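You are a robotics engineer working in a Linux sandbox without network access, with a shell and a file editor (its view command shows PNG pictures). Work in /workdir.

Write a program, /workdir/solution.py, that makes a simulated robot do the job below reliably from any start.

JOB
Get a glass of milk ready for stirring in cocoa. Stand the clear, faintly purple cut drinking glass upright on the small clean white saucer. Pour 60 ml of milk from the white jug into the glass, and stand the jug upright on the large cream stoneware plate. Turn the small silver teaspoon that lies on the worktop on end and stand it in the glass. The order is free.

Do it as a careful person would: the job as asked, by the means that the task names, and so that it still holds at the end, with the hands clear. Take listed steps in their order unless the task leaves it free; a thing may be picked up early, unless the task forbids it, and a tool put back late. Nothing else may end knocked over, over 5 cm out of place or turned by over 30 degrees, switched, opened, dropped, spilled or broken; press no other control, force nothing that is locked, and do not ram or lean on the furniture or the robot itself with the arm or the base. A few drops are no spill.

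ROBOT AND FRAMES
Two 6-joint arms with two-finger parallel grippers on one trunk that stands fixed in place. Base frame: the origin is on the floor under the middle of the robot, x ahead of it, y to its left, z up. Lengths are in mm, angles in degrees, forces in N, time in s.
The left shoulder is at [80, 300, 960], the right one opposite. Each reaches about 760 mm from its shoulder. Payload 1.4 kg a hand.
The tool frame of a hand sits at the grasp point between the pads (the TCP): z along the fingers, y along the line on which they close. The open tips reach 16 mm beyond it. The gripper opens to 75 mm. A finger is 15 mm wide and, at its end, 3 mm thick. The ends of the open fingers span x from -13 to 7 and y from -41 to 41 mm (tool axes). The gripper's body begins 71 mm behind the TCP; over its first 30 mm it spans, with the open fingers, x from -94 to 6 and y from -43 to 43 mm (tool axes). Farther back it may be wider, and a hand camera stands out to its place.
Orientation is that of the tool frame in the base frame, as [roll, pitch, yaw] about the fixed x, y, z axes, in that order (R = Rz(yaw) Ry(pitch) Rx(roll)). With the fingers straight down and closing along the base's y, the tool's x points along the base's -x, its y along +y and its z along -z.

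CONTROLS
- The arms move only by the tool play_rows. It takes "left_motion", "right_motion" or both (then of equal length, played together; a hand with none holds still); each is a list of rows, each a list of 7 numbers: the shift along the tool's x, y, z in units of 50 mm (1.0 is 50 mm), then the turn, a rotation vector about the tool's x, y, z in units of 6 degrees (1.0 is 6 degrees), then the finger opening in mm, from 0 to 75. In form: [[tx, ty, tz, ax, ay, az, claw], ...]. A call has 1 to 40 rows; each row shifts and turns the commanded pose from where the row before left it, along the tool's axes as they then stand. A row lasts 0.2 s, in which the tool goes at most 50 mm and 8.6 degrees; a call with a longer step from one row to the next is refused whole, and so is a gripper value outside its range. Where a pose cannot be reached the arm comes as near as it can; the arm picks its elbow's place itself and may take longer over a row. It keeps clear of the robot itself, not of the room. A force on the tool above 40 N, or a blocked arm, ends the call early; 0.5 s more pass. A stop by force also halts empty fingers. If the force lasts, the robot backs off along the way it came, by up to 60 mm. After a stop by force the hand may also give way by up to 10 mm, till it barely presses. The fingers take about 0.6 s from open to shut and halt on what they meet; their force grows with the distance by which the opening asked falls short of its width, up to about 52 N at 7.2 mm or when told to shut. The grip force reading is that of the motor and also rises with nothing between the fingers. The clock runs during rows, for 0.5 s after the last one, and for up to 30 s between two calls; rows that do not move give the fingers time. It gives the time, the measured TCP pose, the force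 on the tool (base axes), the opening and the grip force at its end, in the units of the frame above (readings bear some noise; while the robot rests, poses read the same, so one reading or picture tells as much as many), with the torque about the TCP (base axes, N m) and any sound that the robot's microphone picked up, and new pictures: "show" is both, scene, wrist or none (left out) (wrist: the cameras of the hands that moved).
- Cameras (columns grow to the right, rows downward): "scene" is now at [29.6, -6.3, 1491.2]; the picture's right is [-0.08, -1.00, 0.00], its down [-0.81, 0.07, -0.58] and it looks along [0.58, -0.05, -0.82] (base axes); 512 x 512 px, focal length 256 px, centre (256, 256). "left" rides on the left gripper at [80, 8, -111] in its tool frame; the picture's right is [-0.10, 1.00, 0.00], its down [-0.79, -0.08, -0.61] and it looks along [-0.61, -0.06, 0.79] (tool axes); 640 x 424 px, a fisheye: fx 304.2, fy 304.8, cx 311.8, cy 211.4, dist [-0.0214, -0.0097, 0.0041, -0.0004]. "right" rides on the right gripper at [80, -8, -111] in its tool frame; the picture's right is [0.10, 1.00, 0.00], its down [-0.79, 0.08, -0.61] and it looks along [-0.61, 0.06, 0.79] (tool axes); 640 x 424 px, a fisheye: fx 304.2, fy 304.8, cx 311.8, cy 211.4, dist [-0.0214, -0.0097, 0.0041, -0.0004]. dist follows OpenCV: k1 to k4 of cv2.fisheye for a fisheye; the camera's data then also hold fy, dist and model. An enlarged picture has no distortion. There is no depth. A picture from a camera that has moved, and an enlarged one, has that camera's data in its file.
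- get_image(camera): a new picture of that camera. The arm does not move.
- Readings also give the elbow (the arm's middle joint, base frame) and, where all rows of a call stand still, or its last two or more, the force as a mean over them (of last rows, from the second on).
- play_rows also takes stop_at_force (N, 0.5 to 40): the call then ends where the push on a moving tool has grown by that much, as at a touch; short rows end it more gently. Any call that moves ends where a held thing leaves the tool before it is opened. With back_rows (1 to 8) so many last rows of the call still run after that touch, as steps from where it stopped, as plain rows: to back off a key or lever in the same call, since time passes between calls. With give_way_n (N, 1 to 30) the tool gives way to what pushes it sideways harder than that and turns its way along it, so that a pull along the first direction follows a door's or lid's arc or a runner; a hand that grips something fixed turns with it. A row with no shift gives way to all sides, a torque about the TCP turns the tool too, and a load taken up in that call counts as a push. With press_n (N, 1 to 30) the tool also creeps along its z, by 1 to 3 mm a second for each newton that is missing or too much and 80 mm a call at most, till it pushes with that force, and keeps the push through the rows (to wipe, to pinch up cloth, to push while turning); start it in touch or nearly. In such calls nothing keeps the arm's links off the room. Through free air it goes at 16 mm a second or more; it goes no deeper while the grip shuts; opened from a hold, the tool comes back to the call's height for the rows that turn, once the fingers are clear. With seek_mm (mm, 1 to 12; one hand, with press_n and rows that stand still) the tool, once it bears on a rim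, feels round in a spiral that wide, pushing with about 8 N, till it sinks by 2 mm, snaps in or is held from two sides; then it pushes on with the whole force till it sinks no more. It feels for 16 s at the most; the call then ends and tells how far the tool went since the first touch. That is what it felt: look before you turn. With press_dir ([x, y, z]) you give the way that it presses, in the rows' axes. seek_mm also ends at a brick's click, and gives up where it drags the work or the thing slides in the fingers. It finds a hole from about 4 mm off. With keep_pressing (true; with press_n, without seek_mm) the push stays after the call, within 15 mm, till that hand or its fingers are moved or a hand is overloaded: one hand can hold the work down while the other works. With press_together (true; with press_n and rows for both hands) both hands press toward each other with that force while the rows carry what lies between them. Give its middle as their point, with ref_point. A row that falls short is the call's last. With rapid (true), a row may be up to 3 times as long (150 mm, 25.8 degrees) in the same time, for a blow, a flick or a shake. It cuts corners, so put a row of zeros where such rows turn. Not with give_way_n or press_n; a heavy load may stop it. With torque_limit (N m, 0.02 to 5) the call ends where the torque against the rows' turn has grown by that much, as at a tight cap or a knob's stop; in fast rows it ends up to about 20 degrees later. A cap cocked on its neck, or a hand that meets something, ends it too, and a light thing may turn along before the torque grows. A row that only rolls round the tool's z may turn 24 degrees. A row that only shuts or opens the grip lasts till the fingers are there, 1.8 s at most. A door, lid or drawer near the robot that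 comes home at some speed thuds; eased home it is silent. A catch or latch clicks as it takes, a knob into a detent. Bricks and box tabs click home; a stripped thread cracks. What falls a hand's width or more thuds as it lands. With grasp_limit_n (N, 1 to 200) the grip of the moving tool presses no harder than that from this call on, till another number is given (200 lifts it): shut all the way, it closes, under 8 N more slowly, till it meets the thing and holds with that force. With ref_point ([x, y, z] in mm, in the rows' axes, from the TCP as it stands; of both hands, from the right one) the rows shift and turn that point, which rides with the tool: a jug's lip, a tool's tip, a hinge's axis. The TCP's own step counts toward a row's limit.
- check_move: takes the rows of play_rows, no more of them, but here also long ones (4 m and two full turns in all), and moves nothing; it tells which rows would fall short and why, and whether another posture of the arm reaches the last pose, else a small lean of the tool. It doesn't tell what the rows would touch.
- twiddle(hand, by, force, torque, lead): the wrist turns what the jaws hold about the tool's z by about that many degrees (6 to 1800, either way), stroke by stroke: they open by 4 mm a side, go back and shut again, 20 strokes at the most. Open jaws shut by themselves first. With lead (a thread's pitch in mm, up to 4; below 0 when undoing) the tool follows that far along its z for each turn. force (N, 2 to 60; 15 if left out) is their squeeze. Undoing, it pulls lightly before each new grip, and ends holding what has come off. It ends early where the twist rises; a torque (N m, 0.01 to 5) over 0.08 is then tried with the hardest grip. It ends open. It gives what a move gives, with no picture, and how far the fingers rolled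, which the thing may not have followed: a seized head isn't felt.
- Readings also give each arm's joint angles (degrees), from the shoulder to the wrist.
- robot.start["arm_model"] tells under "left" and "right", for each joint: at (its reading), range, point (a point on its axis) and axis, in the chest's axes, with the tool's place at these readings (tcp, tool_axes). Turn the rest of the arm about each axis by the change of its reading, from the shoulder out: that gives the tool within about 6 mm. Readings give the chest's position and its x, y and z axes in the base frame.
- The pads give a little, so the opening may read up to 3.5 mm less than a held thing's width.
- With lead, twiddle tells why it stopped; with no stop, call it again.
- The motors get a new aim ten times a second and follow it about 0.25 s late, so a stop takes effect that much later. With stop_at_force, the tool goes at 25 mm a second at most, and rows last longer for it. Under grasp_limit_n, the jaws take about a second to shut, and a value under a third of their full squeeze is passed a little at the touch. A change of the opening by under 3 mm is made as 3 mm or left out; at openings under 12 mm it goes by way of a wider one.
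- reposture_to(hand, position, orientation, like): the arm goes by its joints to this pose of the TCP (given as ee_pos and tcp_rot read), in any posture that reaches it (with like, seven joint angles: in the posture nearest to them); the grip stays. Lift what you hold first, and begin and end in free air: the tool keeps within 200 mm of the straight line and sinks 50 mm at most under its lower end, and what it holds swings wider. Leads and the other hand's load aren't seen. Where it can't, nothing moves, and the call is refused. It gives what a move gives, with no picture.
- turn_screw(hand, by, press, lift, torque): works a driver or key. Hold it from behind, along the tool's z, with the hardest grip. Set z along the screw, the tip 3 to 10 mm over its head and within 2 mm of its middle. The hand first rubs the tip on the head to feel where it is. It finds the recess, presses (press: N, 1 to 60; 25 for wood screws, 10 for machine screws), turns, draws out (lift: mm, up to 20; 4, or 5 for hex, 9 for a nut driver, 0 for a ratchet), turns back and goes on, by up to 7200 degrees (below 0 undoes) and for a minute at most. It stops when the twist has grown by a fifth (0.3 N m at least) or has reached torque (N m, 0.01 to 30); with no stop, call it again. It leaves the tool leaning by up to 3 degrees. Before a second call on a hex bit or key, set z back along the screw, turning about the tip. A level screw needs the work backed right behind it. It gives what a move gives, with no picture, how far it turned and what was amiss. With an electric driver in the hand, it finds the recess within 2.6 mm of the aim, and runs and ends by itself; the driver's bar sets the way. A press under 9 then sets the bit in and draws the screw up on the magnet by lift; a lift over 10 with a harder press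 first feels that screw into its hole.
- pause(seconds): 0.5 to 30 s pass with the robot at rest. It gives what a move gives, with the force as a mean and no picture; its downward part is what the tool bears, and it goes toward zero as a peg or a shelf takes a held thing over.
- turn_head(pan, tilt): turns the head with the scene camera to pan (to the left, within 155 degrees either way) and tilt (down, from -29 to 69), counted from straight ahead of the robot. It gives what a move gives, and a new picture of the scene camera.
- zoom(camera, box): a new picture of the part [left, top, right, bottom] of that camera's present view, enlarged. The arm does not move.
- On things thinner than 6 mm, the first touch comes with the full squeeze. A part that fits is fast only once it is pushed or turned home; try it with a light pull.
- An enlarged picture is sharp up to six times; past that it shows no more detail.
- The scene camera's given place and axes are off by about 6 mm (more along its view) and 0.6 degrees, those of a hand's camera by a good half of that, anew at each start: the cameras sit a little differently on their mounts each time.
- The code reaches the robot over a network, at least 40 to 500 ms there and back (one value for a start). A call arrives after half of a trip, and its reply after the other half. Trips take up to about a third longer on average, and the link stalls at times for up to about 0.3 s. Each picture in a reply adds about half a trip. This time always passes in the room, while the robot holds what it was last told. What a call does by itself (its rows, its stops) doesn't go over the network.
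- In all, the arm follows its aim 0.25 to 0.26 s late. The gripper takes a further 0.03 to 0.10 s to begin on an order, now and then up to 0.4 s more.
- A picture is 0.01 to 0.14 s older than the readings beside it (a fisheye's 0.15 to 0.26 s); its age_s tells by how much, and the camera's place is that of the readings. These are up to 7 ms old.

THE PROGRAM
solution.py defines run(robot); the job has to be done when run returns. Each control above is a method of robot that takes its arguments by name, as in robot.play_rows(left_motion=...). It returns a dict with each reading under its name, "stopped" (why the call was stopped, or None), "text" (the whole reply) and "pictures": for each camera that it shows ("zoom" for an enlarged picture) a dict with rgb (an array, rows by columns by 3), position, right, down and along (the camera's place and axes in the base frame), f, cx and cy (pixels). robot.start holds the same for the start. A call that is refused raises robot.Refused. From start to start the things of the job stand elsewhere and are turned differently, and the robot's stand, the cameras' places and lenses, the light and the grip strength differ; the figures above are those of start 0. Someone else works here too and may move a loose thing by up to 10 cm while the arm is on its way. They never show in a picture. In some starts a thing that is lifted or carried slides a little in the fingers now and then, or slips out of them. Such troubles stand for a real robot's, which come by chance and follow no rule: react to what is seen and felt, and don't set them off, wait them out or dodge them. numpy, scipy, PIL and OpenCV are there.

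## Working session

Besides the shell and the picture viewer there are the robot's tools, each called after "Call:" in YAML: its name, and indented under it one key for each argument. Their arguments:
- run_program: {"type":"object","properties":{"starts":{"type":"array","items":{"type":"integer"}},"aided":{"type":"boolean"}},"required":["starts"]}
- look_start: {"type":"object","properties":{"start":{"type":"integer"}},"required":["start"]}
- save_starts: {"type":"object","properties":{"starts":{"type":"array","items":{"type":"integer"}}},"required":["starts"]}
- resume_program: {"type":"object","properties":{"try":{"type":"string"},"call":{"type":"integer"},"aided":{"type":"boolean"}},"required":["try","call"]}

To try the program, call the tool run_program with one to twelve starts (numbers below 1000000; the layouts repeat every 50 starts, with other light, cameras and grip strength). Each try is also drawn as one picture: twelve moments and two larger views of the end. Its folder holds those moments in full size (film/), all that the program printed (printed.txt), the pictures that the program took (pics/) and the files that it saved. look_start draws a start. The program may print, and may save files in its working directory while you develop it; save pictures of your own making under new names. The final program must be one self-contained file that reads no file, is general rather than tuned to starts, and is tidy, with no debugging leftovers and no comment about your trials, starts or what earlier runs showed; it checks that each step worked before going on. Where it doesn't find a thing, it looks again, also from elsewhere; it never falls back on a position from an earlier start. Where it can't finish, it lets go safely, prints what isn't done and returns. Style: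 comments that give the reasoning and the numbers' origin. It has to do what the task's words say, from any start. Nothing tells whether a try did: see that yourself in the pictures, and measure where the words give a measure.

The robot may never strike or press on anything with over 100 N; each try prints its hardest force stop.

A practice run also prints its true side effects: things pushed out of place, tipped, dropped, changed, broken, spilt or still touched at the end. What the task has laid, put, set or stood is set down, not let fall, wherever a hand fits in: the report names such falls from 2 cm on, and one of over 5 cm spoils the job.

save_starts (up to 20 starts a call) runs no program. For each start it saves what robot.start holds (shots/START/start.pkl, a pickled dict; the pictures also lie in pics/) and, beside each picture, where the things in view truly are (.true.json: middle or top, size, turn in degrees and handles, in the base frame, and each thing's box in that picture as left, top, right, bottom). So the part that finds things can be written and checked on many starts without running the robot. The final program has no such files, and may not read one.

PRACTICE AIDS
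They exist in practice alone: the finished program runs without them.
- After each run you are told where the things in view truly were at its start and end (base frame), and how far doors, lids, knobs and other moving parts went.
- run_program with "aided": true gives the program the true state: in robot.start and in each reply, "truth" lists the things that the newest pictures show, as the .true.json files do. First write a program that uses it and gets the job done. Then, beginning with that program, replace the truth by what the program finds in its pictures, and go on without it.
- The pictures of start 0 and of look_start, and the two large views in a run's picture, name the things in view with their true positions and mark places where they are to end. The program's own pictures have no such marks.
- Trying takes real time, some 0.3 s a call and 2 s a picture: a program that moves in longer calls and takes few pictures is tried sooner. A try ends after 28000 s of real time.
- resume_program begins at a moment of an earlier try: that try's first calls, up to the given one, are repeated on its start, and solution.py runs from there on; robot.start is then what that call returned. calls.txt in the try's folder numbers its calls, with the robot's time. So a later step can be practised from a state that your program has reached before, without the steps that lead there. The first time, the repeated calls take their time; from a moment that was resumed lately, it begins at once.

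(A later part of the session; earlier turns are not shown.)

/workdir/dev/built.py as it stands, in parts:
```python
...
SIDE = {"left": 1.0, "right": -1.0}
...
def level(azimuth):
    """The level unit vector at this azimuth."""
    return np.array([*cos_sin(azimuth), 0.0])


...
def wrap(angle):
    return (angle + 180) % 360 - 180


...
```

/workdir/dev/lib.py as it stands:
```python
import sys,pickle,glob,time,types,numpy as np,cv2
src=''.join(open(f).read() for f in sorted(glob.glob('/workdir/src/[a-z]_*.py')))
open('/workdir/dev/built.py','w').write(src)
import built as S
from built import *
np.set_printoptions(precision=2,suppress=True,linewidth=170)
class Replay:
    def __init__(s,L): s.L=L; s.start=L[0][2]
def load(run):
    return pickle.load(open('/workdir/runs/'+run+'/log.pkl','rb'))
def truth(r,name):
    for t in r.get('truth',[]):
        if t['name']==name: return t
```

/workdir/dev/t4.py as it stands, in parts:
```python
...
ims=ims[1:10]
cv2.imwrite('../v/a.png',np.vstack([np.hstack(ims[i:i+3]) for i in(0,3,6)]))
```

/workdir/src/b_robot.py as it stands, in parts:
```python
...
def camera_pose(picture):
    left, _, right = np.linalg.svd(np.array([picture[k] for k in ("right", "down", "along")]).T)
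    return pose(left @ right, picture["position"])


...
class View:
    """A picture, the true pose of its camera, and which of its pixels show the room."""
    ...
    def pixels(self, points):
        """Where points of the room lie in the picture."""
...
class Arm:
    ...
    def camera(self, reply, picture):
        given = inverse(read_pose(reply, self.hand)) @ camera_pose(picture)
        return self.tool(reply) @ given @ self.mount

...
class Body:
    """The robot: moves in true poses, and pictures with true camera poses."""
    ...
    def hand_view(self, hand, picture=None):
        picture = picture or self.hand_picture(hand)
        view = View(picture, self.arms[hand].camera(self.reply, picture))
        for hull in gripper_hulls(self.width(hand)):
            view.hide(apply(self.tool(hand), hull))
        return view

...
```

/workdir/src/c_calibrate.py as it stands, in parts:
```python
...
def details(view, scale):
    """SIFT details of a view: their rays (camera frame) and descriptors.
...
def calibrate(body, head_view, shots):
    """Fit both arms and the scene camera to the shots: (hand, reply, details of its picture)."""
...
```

Call:
run_program:
  starts: [2,4,7,8,11,18,24,28,36,38]
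  aided: true

```text
start 2: the program ran to its end; ended at 42 s after 22 calls; force stops 0; side effects: none; picture: runs/015_start2/film.png
truly, at the start (base frame, mm): drinking glass middle [630.0, 335.0, 955.0], turned 12.0 degrees; saucer middle [568.0, 77.0, 910.0], turned 163.0 degrees; milk jug middle [732.0, -56.0, 950.0], turned 178.0 degrees; large stoneware plate middle [630.0, -330.0, 912.0], turned -90.0 degrees; teaspoon middle [544.0, 310.0, 907.0], turned 83.0 degrees; purple glass top [630.0, 335.0, 908.0], turned 12.0 degrees; dish brush middle [580.0, 650.0, 920.0], turned -90.0 degrees; notepad middle [797.0, -220.0, 904.0], turned -90.0 degrees; left crockery cupboard door middle [527.0, 393.0, 506.0], turned to 0.0 degrees (shut 0.0, open 108.0); mug middle [805.0, 232.0, 947.0], turned -115.0 degrees; mug middle [825.0, -390.0, 947.0], turned -120.0 degrees
truly, at the end (base frame, mm): drinking glass middle [630.0, 335.0, 955.0], turned 12.0 degrees; saucer middle [568.0, 77.0, 910.0], turned 163.0 degrees; milk jug middle [732.0, -56.0, 950.0], turned 178.0 degrees; large stoneware plate middle [630.0, -330.0, 912.0], turned -90.0 degrees; teaspoon middle [544.0, 310.0, 907.0], turned 83.0 degrees; purple glass top [630.0, 335.0, 908.0], turned 12.0 degrees; mug middle [805.0, 232.0, 947.0], turned -115.0 degrees; notepad middle [797.0, -220.0, 904.0], turned -90.0 degrees; dish brush middle [580.0, 650.0, 920.0], turned -90.0 degrees; mug middle [825.0, -390.0, 947.0], turned -120.0 degrees
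truly, parts that move: left crockery cupboard door turns from 0 (shut) to 108 (open) degrees: 0 at the start, 0 to 0 on the way, 0 at the end; kitchen scale tare button slides from 0 (shut) to 2 (open) mm: -0 at the start, -0 to -0 on the way, -0 at the end

start 4: the program ran to its end; ended at 46 s after 22 calls; force stops 0; side effects: none; picture: runs/015_start4/film.png
truly, at the start (base frame, mm): drinking glass middle [511.0, 464.0, 955.0], turned 91.0 degrees; saucer middle [660.0, 167.0, 910.0], turned 20.0 degrees; milk jug middle [532.0, -3.0, 950.0], turned -109.0 degrees; large stoneware plate middle [530.0, -230.0, 912.0], turned -90.0 degrees; teaspoon middle [437.0, 233.0, 907.0], turned 111.0 degrees; purple glass top [511.0, 464.0, 908.0], turned 91.0 degrees; dish brush middle [480.0, 750.0, 920.0], turned -90.0 degrees; mug middle [725.0, -290.0, 947.0], turned -120.0 degrees; notepad middle [697.0, -120.0, 904.0], turned -90.0 degrees; left crockery cupboard door middle [427.0, 493.0, 506.0], turned to 0.0 degrees (shut 0.0, open 108.0); kitchen scale tare button middle [669.0, -550.0, 919.0], slid to -0.0 (shut 0.0, open 2.0)
truly, at the end (base frame, mm): drinking glass middle [511.0, 464.0, 955.0], turned 91.0 degrees; saucer middle [660.0, 167.0, 910.0], turned 20.0 degrees; milk jug middle [532.0, -3.0, 950.0], turned -109.0 degrees; large stoneware plate middle [530.0, -230.0, 912.0], turned -90.0 degrees; teaspoon middle [437.0, 233.0, 907.0], turned 111.0 degrees; purple glass top [511.0, 464.0, 908.0], turned 91.0 degrees; mug middle [705.0, 332.0, 947.0], turned -115.0 degrees; mug middle [725.0, -290.0, 947.0], turned -120.0 degrees; notepad middle [697.0, -120.0, 904.0], turned -90.0 degrees; kitchen scale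 tare button middle [669.0, -550.0, 919.0], slid to -0.0 (shut 0.0, open 2.0); side plate middle [742.0, 510.0, 910.0], turned -90.0 degrees; block of cheese middle [770.0, -501.0, 933.0], turned -90.0 degrees; kitchen scale middle [755.0, -495.0, 909.0], turned -90.0 degrees
truly, parts that move: left crockery cupboard door turns from 0 (shut) to 108 (open) degrees: 0 at the start, 0 to 0 on the way, 0 at the end; kitchen scale tare button slides from 0 (shut) to 2 (open) mm: -0 at the start, -0 to -0 on the way, -0 at the end; kettle switch turns from 0 (shut) to 14 (open) degrees: 0 at the start, 0 to 0 on the way, 0 at the end; kettle lid turns from 0 (shut) to 82 (open) degrees: -0 at the start, -0 to -0 on the way, -0 at the end; wall cupboard light button slides from 0 (shut) to 2 (open) mm: -0 at the start, -0 to -0 on the way, -0 at the end

start 7: the program ran to its end; ended at 51 s after 22 calls; force stops 0; side effects: none; picture: runs/015_start7/film.png
truly, at the start (base frame, mm): drinking glass middle [673.0, 298.0, 955.0], turned -67.0 degrees; saucer middle [639.0, 153.0, 910.0], turned -95.0 degrees; milk jug middle [577.0, -76.0, 950.0], turned -82.0 degrees; large stoneware plate middle [630.0, -330.0, 912.0], turned -90.0 degrees; teaspoon middle [516.0, 339.0, 907.0], turned 86.0 degrees; purple glass top [673.0, 298.0, 908.0], turned -67.0 degrees; dish brush middle [580.0, 650.0, 920.0], turned -90.0 degrees; notepad middle [797.0, -220.0, 904.0], turned -90.0 degrees; left crockery cupboard door middle [527.0, 393.0, 506.0], turned to 0.0 degrees (shut 0.0, open 108.0); mug middle [805.0, 232.0, 947.0], turned -115.0 degrees; mug middle [825.0, -390.0, 947.0], turned -120.0 degrees
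truly, at the end (base frame, mm): drinking glass middle [673.0, 298.0, 955.0], turned -67.0 degrees; saucer middle [639.0, 153.0, 910.0], turned -95.0 degrees; milk jug middle [577.0, -76.0, 950.0], turned -82.0 degrees; large stoneware plate middle [630.0, -330.0, 912.0], turned -90.0 degrees; teaspoon middle [516.0, 339.0, 907.0], turned 86.0 degrees; purple glass top [673.0, 298.0, 908.0], turned -67.0 degrees; mug middle [805.0, 232.0, 947.0], turned -115.0 degrees; notepad middle [797.0, -220.0, 904.0], turned -90.0 degrees; dish brush middle [580.0, 650.0, 920.0], turned -90.0 degrees; mug middle [825.0, -390.0, 947.0], turned -120.0 degrees; side plate middle [842.0, 410.0, 910.0], turned -90.0 degrees
truly, parts that move: left crockery cupboard door turns from 0 (shut) to 108 (open) degrees: 0 at the start, 0 to 0 on the way, 0 at the end; kitchen scale tare button slides from 0 (shut) to 2 (open) mm: -0 at the start, -0 to -0 on the way, -0 at the end; kettle switch turns from 0 (shut) to 14 (open) degrees: 0 at the start, 0 to 0 on the way, 0 at the end

start 8: the program ran to its end; ended at 51 s after 22 calls; force stops 0; side effects: none; picture: runs/015_start8/film.png
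truly, at the start (base frame, mm): drinking glass middle [599.0, 356.0, 955.0], turned 147.0 degrees; saucer middle [725.0, 4.0, 910.0], turned 136.0 degrees; milk jug middle [552.0, -100.0, 950.0], turned 55.0 degrees; large stoneware plate middle [630.0, -330.0, 912.0], turned -90.0 degrees; teaspoon middle [555.0, 173.0, 907.0], turned -36.0 degrees; purple glass top [599.0, 356.0, 908.0], turned 147.0 degrees; dish brush middle [580.0, 650.0, 920.0], turned -90.0 degrees; notepad middle [797.0, -220.0, 904.0], turned -90.0 degrees; mug middle [825.0, -390.0, 947.0], turned -120.0 degrees
truly, at the end (base frame, mm): drinking glass middle [599.0, 356.0, 955.0], turned 147.0 degrees; saucer middle [725.0, 4.0, 910.0], turned 136.0 degrees; milk jug middle [552.0, -100.0, 950.0], turned 55.0 degrees; large stoneware plate middle [630.0, -330.0, 912.0], turned -90.0 degrees; teaspoon middle [555.0, 173.0, 907.0], turned -36.0 degrees; purple glass top [599.0, 356.0, 908.0], turned 147.0 degrees; mug middle [805.0, 232.0, 947.0], turned -115.0 degrees; dish brush middle [580.0, 650.0, 920.0], turned -90.0 degrees; notepad middle [797.0, -220.0, 904.0], turned -90.0 degrees; mug middle [825.0, -390.0, 947.0], turned -120.0 degrees; side plate middle [842.0, 410.0, 910.0], turned -90.0 degrees
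truly, parts that move: kitchen scale tare button slides from 0 (shut) to 2 (open) mm: -0 at the start, -0 to -0 on the way, -0 at the end

start 11: the program ran to its end; ended at 45 s after 22 calls; force stops 0; side effects: none; picture: runs/015_start11/film.png
truly, at the start (base frame, mm): drinking glass middle [574.0, 106.0, 955.0], turned 16.0 degrees; saucer middle [473.0, -32.0, 910.0], turned 94.0 degrees; milk jug middle [672.0, -161.0, 950.0], turned 164.0 degrees; large stoneware plate middle [530.0, -430.0, 912.0], turned -90.0 degrees; teaspoon middle [435.0, 217.0, 907.0], turned -43.0 degrees; purple glass top [574.0, 106.0, 908.0], turned 16.0 degrees; dish brush middle [480.0, 550.0, 920.0], turned -90.0 degrees; notepad middle [697.0, -320.0, 904.0], turned -90.0 degrees; left crockery cupboard door middle [427.0, 293.0, 506.0], turned to 0.0 degrees (shut 0.0, open 108.0); mug middle [705.0, 132.0, 947.0], turned -115.0 degrees; side plate middle [742.0, 310.0, 910.0], turned -90.0 degrees; right crockery cupboard door middle [427.0, -115.0, 506.0], turned to 0.0 degrees (shut 0.0, open 108.0)
truly, at the end (base frame, mm): drinking glass middle [574.0, 106.0, 955.0], turned 16.0 degrees; saucer middle [473.0, -32.0, 910.0], turned 94.0 degrees; milk jug middle [672.0, -161.0, 950.0], turned 164.0 degrees; large stoneware plate middle [530.0, -430.0, 912.0], turned -90.0 degrees; teaspoon middle [435.0, 217.0, 907.0], turned -43.0 degrees; dish brush middle [480.0, 550.0, 920.0], turned -90.0 degrees; notepad middle [697.0, -320.0, 904.0], turned -90.0 degrees; mug middle [705.0, 132.0, 947.0], turned -115.0 degrees; side plate middle [742.0, 310.0, 910.0], turned -90.0 degrees; mug middle [725.0, -490.0, 947.0], turned -120.0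 degrees; sink plug middle [680.0, 595.0, 914.0], turned -90.0 degrees; sponge middle [802.0, 513.0, 916.0]
truly, parts that move: left crockery cupboard door turns from 0 (shut) to 108 (open) degrees: 0 at the start, 0 to 0 on the way, 0 at the end; right crockery cupboard door turns from 0 (shut) to 108 (open) degrees: 0 at the start, 0 to 0 on the way, 0 at the end; kettle switch turns from 0 (shut) to 14 (open) degrees: 0 at the start, 0 to 0 on the way, 0 at the end; wall cupboard light button slides from 0 (shut) to 2 (open) mm: -0 at the start, -0 to -0 on the way, -0 at the end

start 18: the program ran to its end; ended at 51 s after 22 calls; force stops 0; side effects: none; picture: runs/015_start18/film.png
truly, at the start (base frame, mm): drinking glass middle [571.0, 446.0, 955.0], turned -129.0 degrees; saucer middle [462.0, 195.0, 910.0], turned 170.0 degrees; milk jug middle [552.0, 34.0, 950.0], turned -2.0 degrees; large stoneware plate middle [530.0, -230.0, 912.0], turned -90.0 degrees; teaspoon middle [458.0, 399.0, 907.0], turned -64.0 degrees; purple glass top [571.0, 446.0, 908.0], turned -129.0 degrees; mug middle [705.0, 332.0, 947.0], turned -115.0 degrees; mug middle [725.0, -290.0, 947.0], turned -120.0 degrees; notepad middle [697.0, -120.0, 904.0], turned -90.0 degrees; left crockery cupboard door middle [427.0, 493.0, 506.0], turned to 0.0 degrees (shut 0.0, open 108.0); kitchen scale tare button middle [669.0, -550.0, 919.0], slid to -0.0 (shut 0.0, open 2.0)
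truly, at the end (base frame, mm): drinking glass middle [571.0, 446.0, 955.0], turned -129.0 degrees; saucer middle [462.0, 195.0, 910.0], turned 170.0 degrees; milk jug middle [552.0, 34.0, 950.0], turned -2.0 degrees; large stoneware plate middle [530.0, -230.0, 912.0], turned -90.0 degrees; teaspoon middle [458.0, 399.0, 907.0], turned -64.0 degrees; purple glass top [571.0, 446.0, 908.0], turned -129.0 degrees; mug middle [705.0, 332.0, 947.0], turned -115.0 degrees; mug middle [725.0, -290.0, 947.0], turned -120.0 degrees; notepad middle [697.0, -120.0, 904.0], turned -90.0 degrees; kitchen scale tare button middle [669.0, -550.0, 919.0], slid to -0.0 (shut 0.0, open 2.0); block of cheese middle [770.0, -501.0, 933.0], turned -90.0 degrees; side plate middle [742.0, 510.0, 910.0], turned -90.0 degrees; kitchen scale middle [755.0, -495.0, 909.0], turned -90.0 degrees; kettle switch middle [863.0, -302.0, 938.0], turned to 0.0 degrees (shut 0.0, open 14.0)
truly, parts that move: left crockery cupboard door turns from 0 (shut) to 108 (open) degrees: 0 at the start, 0 to 0 on the way, 0 at the end; kitchen scale tare button slides from 0 (shut) to 2 (open) mm: -0 at the start, -0 to -0 on the way, -0 at the end; kettle switch turns from 0 (shut) to 14 (open) degrees: 0 at the start, 0 to 0 on the way, 0 at the end; kettle lid turns from 0 (shut) to 82 (open) degrees: -0 at the start, -0 to -0 on the way, -0 at the end

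start 24: the program ran to its end; ended at 45 s after 22 calls; force stops 0; side effects: none; picture: runs/015_start24/film.png
truly, at the start (base frame, mm): drinking glass middle [544.0, 217.0, 955.0], turned 45.0 degrees; saucer middle [611.0, 3.0, 910.0], turned -83.0 degrees; milk jug middle [675.0, -200.0, 950.0], turned 179.0 degrees; large stoneware plate middle [580.0, -480.0, 912.0], turned -90.0 degrees; teaspoon middle [483.0, -44.0, 907.0], turned -86.0 degrees; purple glass top [544.0, 217.0, 908.0], turned 45.0 degrees; dish brush middle [530.0, 500.0, 920.0], turned -90.0 degrees; notepad middle [747.0, -370.0, 904.0], turned -90.0 degrees; left crockery cupboard door middle [477.0, 243.0, 506.0], turned to 0.0 degrees (shut 0.0, open 108.0); side plate middle [792.0, 260.0, 910.0], turned -90.0 degrees; right crockery cupboard door middle [477.0, -165.0, 506.0], turned to 0.0 degrees (shut 0.0, open 108.0); sink plug middle [730.0, 545.0, 914.0], turned -90.0 degrees; mug middle [755.0, 82.0, 947.0], turned -115.0 degrees
truly, at the end (base frame, mm): drinking glass middle [544.0, 217.0, 955.0], turned 45.0 degrees; saucer middle [611.0, 3.0, 910.0], turned -83.0 degrees; milk jug middle [675.0, -200.0, 950.0], turned 179.0 degrees; large stoneware plate middle [580.0, -480.0, 912.0], turned -90.0 degrees; teaspoon middle [483.0, -44.0, 907.0], turned -86.0 degrees; purple glass top [544.0, 217.0, 908.0], turned 45.0 degrees; dish brush middle [530.0, 500.0, 920.0], turned -90.0 degrees; notepad middle [747.0, -370.0, 904.0], turned -90.0 degrees; side plate middle [792.0, 260.0, 910.0], turned -90.0 degrees; mug middle [755.0, 82.0, 947.0], turned -115.0 degrees; sink plug middle [730.0, 545.0, 914.0], turned -90.0 degrees; mug middle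 [775.0, -540.0, 947.0], turned -120.0 degrees
truly, parts that move: left crockery cupboard door turns from 0 (shut) to 108 (open) degrees: 0 at the start, 0 to 0 on the way, 0 at the end; right crockery cupboard door turns from 0 (shut) to 108 (open) degrees: 0 at the start, 0 to 0 on the way, 0 at the end

start 28: the program ran to its end; ended at 47 s after 22 calls; force stops 0; side effects: none; picture: runs/015_start28/film.png
truly, at the start (base frame, mm): drinking glass middle [350.0, 293.0, 955.0], turned -74.0 degrees; saucer middle [469.0, 54.0, 910.0], turned 89.0 degrees; milk jug middle [462.0, -80.0, 950.0], turned 162.0 degrees; large stoneware plate middle [430.0, -330.0, 912.0], turned -90.0 degrees; teaspoon middle [322.0, 89.0, 907.0], turned 70.0 degrees; purple glass top [350.0, 293.0, 908.0], turned -74.0 degrees; mug middle [605.0, 232.0, 947.0], turned -115.0 degrees; dish brush middle [380.0, 650.0, 920.0], turned -90.0 degrees; side plate middle [642.0, 410.0, 910.0], turned -90.0 degrees; kitchen scale tare button middle [569.0, -650.0, 919.0], slid to -0.0 (shut 0.0, open 2.0); mug middle [625.0, -390.0, 947.0], turned -120.0 degrees
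truly, at the end (base frame, mm): drinking glass middle [350.0, 293.0, 955.0], turned -74.0 degrees; saucer middle [469.0, 54.0, 910.0], turned 89.0 degrees; milk jug middle [462.0, -80.0, 950.0], turned 162.0 degrees; large stoneware plate middle [430.0, -330.0, 912.0], turned -90.0 degrees; teaspoon middle [322.0, 89.0, 907.0], turned 70.0 degrees; mug middle [605.0, 232.0, 947.0], turned -115.0 degrees; mug middle [625.0, -390.0, 947.0], turned -120.0 degrees; notepad middle [597.0, -220.0, 904.0], turned -90.0 degrees; side plate middle [642.0, 410.0, 910.0], turned -90.0 degrees; kettle switch middle [763.0, -402.0, 938.0], turned to 0.0 degrees (shut 0.0, open 14.0); kettle lid middle [861.0, -350.0, 1115.0], turned to -0.0 degrees (shut 0.0, open 82.0); wall cupboard light button middle [761.0, 210.0, 1406.0], slid to -0.0 (shut 0.0, open 2.0); dish brush middle [380.0, 650.0, 920.0], turned -90.0 degrees; block of cheese middle [670.0, -601.0, 933.0], turned -90.0 degrees; cereal bowl middle [825.0, 370.0, 934.0], turned -90.0 degrees; kitchen scale middle [655.0, -595.0, 909.0], turned -90.0 degrees
truly, parts that move: kitchen scale tare button slides from 0 (shut) to 2 (open) mm: -0 at the start, -0 to -0 on the way, -0 at the end; kettle switch turns from 0 (shut) to 14 (open) degrees: 0 at the start, 0 to 0 on the way, 0 at the end; kettle lid turns from 0 (shut) to 82 (open) degrees: -0 at the start, -0 to -0 on the way, -0 at the end; wall cupboard light button slides from 0 (shut) to 2 (open) mm: -0 at the start, -0 to -0 on the way, -0 at the end

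start 36: the program ran to its end; ended at 44 s after 22 calls; force stops 0; side effects: none; picture: runs/015_start36/film.png
truly, at the start (base frame, mm): drinking glass middle [505.0, 337.0, 955.0], turned 59.0 degrees; saucer middle [566.0, -1.0, 910.0], turned 161.0 degrees; milk jug middle [388.0, -102.0, 950.0], turned -153.0 degrees; large stoneware plate middle [480.0, -380.0, 912.0], turned -90.0 degrees; teaspoon middle [414.0, 182.0, 907.0], turned 54.0 degrees; purple glass top [505.0, 337.0, 908.0], turned 59.0 degrees; dish brush middle [430.0, 600.0, 920.0], turned -90.0 degrees
truly, at the end (base frame, mm): drinking glass middle [505.0, 337.0, 955.0], turned 59.0 degrees; saucer middle [566.0, -1.0, 910.0], turned 161.0 degrees; milk jug middle [388.0, -102.0, 950.0], turned -153.0 degrees; large stoneware plate middle [480.0, -380.0, 912.0], turned -90.0 degrees; teaspoon middle [414.0, 182.0, 907.0], turned 54.0 degrees; purple glass top [505.0, 337.0, 908.0], turned 59.0 degrees; mug middle [655.0, 182.0, 947.0], turned -115.0 degrees; notepad middle [647.0, -270.0, 904.0], turned -90.0 degrees; mug middle [675.0, -440.0, 947.0], turned -120.0 degrees; side plate middle [692.0, 360.0, 910.0], turned -90.0 degrees; dish brush middle [430.0, 600.0, 920.0], turned -90.0 degrees; kettle switch middle [813.0, -452.0, 938.0], turned to 0.0 degrees (shut 0.0, open 14.0); steel scourer middle [800.0, 478.0, 916.0]; wall cupboard light button middle [811.0, 160.0, 1406.0], slid to -0.0 (shut 0.0, open 2.0); sponge middle [752.0, 563.0, 916.0]; sink plug middle [630.0, 645.0, 914.0], turned -90.0 degrees
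truly, parts that move: kitchen scale tare button slides from 0 (shut) to 2 (open) mm: -0 at the start, -0 to -0 on the way, -0 at the end; kettle switch turns from 0 (shut) to 14 (open) degrees: 0 at the start, 0 to 0 on the way, 0 at the end; kettle lid turns from 0 (shut) to 82 (open) degrees: -0 at the start, -0 to -0 on the way, -0 at the end; wall cupboard light button slides from 0 (shut) to 2 (open) mm: -0 at the start, -0 to -0 on the way, -0 at the end

start 38: the program ran to its end; ended at 45 s after 22 calls; force stops 0; side effects: none; picture: runs/015_start38/film.png
truly, at the start (base frame, mm): drinking glass middle [522.0, 287.0, 955.0], turned -85.0 degrees; saucer middle [447.0, 131.0, 910.0], turned 155.0 degrees; milk jug middle [431.0, -49.0, 950.0], turned -21.0 degrees; large stoneware plate middle [480.0, -280.0, 912.0], turned -90.0 degrees; teaspoon middle [452.0, 306.0, 907.0], turned 88.0 degrees; purple glass top [522.0, 287.0, 908.0], turned -85.0 degrees; mug middle [655.0, 282.0, 947.0], turned -115.0 degrees; dish brush middle [430.0, 700.0, 920.0], turned -90.0 degrees; kitchen scale tare button middle [619.0, -600.0, 919.0], slid to -0.0 (shut 0.0, open 2.0); side plate middle [692.0, 460.0, 910.0], turned -90.0 degrees
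truly, at the end (base frame, mm): drinking glass middle [522.0, 287.0, 955.0], turned -85.0 degrees; saucer middle [447.0, 131.0, 910.0], turned 155.0 degrees; milk jug middle [431.0, -49.0, 950.0], turned -21.0 degrees; large stoneware plate middle [480.0, -280.0, 912.0], turned -90.0 degrees; teaspoon middle [452.0, 306.0, 907.0], turned 88.0 degrees; purple glass top [522.0, 287.0, 908.0], turned -85.0 degrees; mug middle [655.0, 282.0, 947.0], turned -115.0 degrees; mug middle [675.0, -340.0, 947.0], turned -120.0 degrees; notepad middle [647.0, -170.0, 904.0], turned -90.0 degrees; side plate middle [692.0, 460.0, 910.0], turned -90.0 degrees; kettle switch middle [813.0, -352.0, 938.0], turned to 0.0 degrees (shut 0.0, open 14.0); kitchen scale tare button middle [619.0, -600.0, 919.0], slid to -0.0 (shut 0.0, open 2.0); block of cheese middle [720.0, -551.0, 933.0], turned -90.0 degrees; kitchen scale middle [705.0, -545.0, 909.0], turned -90.0 degrees; wall cupboard light button middle [811.0, 260.0, 1406.0], slid to -0.0 (shut 0.0, open 2.0); kettle lid middle [911.0, -300.0, 1115.0], turned to -0.0 degrees (shut 0.0, open 82.0)
truly, parts that move: kitchen scale tare button slides from 0 (shut) to 2 (open) mm: -0 at the start, -0 to -0 on the way, -0 at the end; kettle switch turns from 0 (shut) to 14 (open) degrees: 0 at the start, 0 to 0 on the way, 0 at the end; kettle lid turns from 0 (shut) to 82 (open) degrees: -0 at the start, -0 to -0 on the way, -0 at the end; wall cupboard light button slides from 0 (shut) to 2 (open) mm: -0 at the start, -0 to -0 on the way, -0 at the end
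```

```bash
cd /workdir/dev; cat > tc.py <<'EOF'
from lib import *
import os
for run in sys.argv[1:]:
    L=load(run); b=Body(Replay(L)); t0=time.time()
    b.head_picture=[r for n,k,r in L if n=='turn_head'][0]['pictures']['scene']
    hv=View.__new__(View); hv.__dict__=pickle.load(open('/workdir/runs/'+run+'/scene.pkl','rb')); hv.eye=hv.camera[:3,3]
    shots=[]
    for n,k,r in L:
        if k.get('show')=='wrist' and len(r['pictures'])==2:
            b.reply=r
            for h in SIDE: shots.append((h,r,details(b.hand_view(h,r['pictures'][h]),450)))
    oa=S.adjust
    def adj(c,s,w,d,r):
        o=oa(c,s,w,d,r); n=np.bincount(w); print(run,'obs',n[0],n[1:].min(),d.max(),'share %.2f'%o[1],'head',o[0][:6],'\n',o[0][6:].reshape(2,14)); return o
    S.adjust=adj; calibrate(b,hv,shots); S.adjust=oa
    pickle.dump(({h:(a.offset,a.bend,a.mount) for h,a in b.arms.items()},b.head_error),open('/workdir/runs/'+run+'/cal.pkl','wb'))
EOF
cat >> lib.py <<'EOF'
def setup(run):
    L=load(run); b=Body(Replay(L)); c,b.head_error=pickle.load(open('/workdir/runs/'+run+'/cal.pkl','rb'))
    for h,a in b.arms.items(): a.offset,a.bend,a.mount=c[h]
    b.head_picture=[r for n,k,r in L if n=='turn_head'][0]['pictures']['scene']
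    d=pickle.load(open('/workdir/runs/'+run+'/scene.pkl','rb'))
    hv=View(dict(rgb=d['rgb'],f=d['focal'][0],cx=d['centre'][0]+.5,cy=d['centre'][1]+.5),camera_pose(b.head_picture)@b.head_error)
    T={}
    for n,k,r in L:
        for t in r.get('truth',[]): T.setdefault(t['name'],t)
    G={}
    for k,n in dict(glass='drinking glass',saucer='saucer',jug='milk jug',plate='large stoneware plate',spoon='teaspoon').items():
        t=T[n]; c=np.array(t['centre'][:2]+[900.]); y=t['yaw']
        if k=='jug': c=c-20*level(y); y=wrap(y+180)
        G[k]=(c,y)
    return L,b,hv,G
RUNS=['014_start23']+['015_start%d'%i for i in (2,4,7,8,11,18,24,28,36,38)]
EOF
OMP_NUM_THREADS=1 python tc.py 014_start23 015_start{2,4,7,8} > /tmp/o1 & OMP_NUM_THREADS=1 python tc.py 015_start{11,18,24,28,36,38} > /tmp/o2; wait; cat /tmp/o1 /tmp/o2
python - <<'EOF'
from lib import *
ims=[]
for run in RUNS[1:]:
    L,b,v,G=setup(run); c=v.pixels(G['plate'][0]+[-20,340,0]).astype(int); im=np.pad(v.rgb,((300,300),(300,300),(0,0)))[c[1]+300-170:c[1]+300+130,c[0]+300-450:c[0]+300+470,::-1].copy()
    cv2.putText(im,run,(3,14),0,.5,(0,255,255)); ims.append(im)
cv2.imwrite('../v/a.png',np.hstack([np.vstack(ims[:5]),np.vstack(ims[5:])]))
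EOF
```

```text
014_start23 obs 57 72 892 share 0.78 head [-0.32  0.05  0.25 -0.88 -1.79  0.21] 
 [[-0.17 -0.48 -0.21  1.58  2.47 -2.38  0.12  0.01 -0.03 -0.22  1.85 -0.23 -0.41  0.14]
 [-0.24 -0.28 -0.34  0.17  1.98 -0.45 -0.07  0.1  -0.02  2.96 -0.42 -4.48 -0.39  0.01]]
015_start2 obs 68 72 1107 share 0.82 head [-0.23  0.45  0.71  1.72 -9.99  6.43] 
 [[ -0.57  -0.6   -0.14  -5.53   0.8   -3.19   0.31  -0.08  -0.19   2.37   0.67 -10.56  -0.5    0.18]
 [ -0.31  -0.36  -0.2   -4.02  -1.43   1.82   0.21   0.04  -0.05   3.94   4.    -3.65  -0.37   0.01]]
015_start4 obs 93 91 899 share 0.80 head [-0.41 -2.22 -1.49 -0.16 -8.73  4.14] 
 [[  3.39   0.27   0.3    1.15  -2.15   1.84   0.04  -0.12  -0.2    4.97   1.43  -4.3   -0.3    0.17]
 [  1.77  -0.06   0.13  -5.45   1.43   1.1   -0.29  -0.15  -0.04  -1.67   1.02 -10.86  -0.59  -0.06]]
015_start7 obs 84 83 928 share 0.81 head [-1.18  0.6   0.29 -9.84  3.93 -7.2 ] 
 [[-1.39  0.03  0.13  3.17  3.16  1.25  0.04  0.09  0.12 -0.85 -1.61  1.09 -0.45 -0.15]
 [-0.58 -0.01 -0.54  4.92  0.52  2.43  0.17 -0.38 -0.2  -1.83 -0.32 -4.32 -0.29  0.35]]
015_start8 obs 61 102 995 share 0.82 head [-0.2  -1.65 -1.13 -0.7  -1.16 -2.1 ] 
 [[ 2.41 -0.22 -0.2   3.9  -0.48 -1.94 -0.07  0.07 -0.05  2.59  2.13 -4.2  -0.29  0.32]
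 [ 1.28 -0.8   0.09 -2.49  2.86  4.31 -0.04  0.07  0.    4.77  2.68 -3.17 -0.55 -0.11]]
015_start11 obs 83 52 793 share 0.86 head [-0.87  0.36  0.31  0.25 -1.19  8.48] 
 [[-0.8   0.06 -0.03 -0.99  1.25 -1.68  0.05 -0.07 -0.18  3.66  1.8   1.7  -0.45  0.27]
 [-0.72  0.17 -0.13  0.46  0.24 -0.02 -0.09  0.18  0.17 -0.84  1.3  -3.86 -0.41 -0.07]]
015_start18 obs 64 94 907 share 0.81 head [-0.65  0.31  0.01  0.71 -4.91  8.55] 
 [[ 0.42  0.13 -0.41 -0.07 -0.75  1.95  0.14 -0.18 -0.17  2.3  -1.37 -4.08 -0.41  0.2 ]
 [-0.15  0.28 -0.25 -1.04  1.14  3.24  0.05  0.04  0.03  2.1  -0.06 -2.29 -0.44 -0.04]]
015_start24 obs 62 116 1029 share 0.81 head [-0.38  0.78  0.13 -0.49 -0.05 -2.5 ] 
 [[ 0.08 -0.11 -0.17  0.33 -2.23 -0.75 -0.11 -0.15 -0.17  1.31  0.38 -6.84 -0.4   0.25]
 [-1.02  0.04 -0.26  2.29  0.95 -0.42 -0.03 -0.16 -0.08 -1.83  2.93  0.29 -0.39 -0.15]]
015_start28 obs 95 60 804 share 0.80 head [-1.19 -0.07 -0.55  3.48 -6.44  3.64] 
 [[-0.28  0.25 -0.33 -0.21  1.58 -0.82  0.16 -0.08 -0.19  4.09 -2.9  -1.21 -0.32  0.34]
 [-0.15  0.32  0.01 -0.84  1.36 -5.42  0.06  0.01 -0.09  0.15  0.42 -3.74 -0.45 -0.24]]
015_start36 obs 95 63 1050 share 0.82 head [-0.57 -0.19 -0.19  2.23 -7.95  8.9 ] 
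 [[-0.15 -0.02 -0.33 -2.98  1.54  4.82  0.44  0.07  0.02  4.29  1.28 -0.76 -0.48 -0.05]
 [-0.4   0.09 -0.55 -3.68  2.42 -3.42 -0.32  0.01 -0.06  0.01 -0.37  0.63 -0.45  0.06]]
015_start38 obs 54 63 842 share 0.79 head [-0.84  0.1  -0.15  1.05 -9.8  10.15] 
 [[ 0.05 -0.15  0.05 -3.03 -0.38 -0.82 -0.04  0.19  0.16 -0.97  0.78  1.48 -0.52  0.11]
 [-0.34 -0.16 -0.2  -2.54 -0.14  1.46 -0.01  0.37  0.31  0.1   3.47  0.38 -0.42  0.03]]
```

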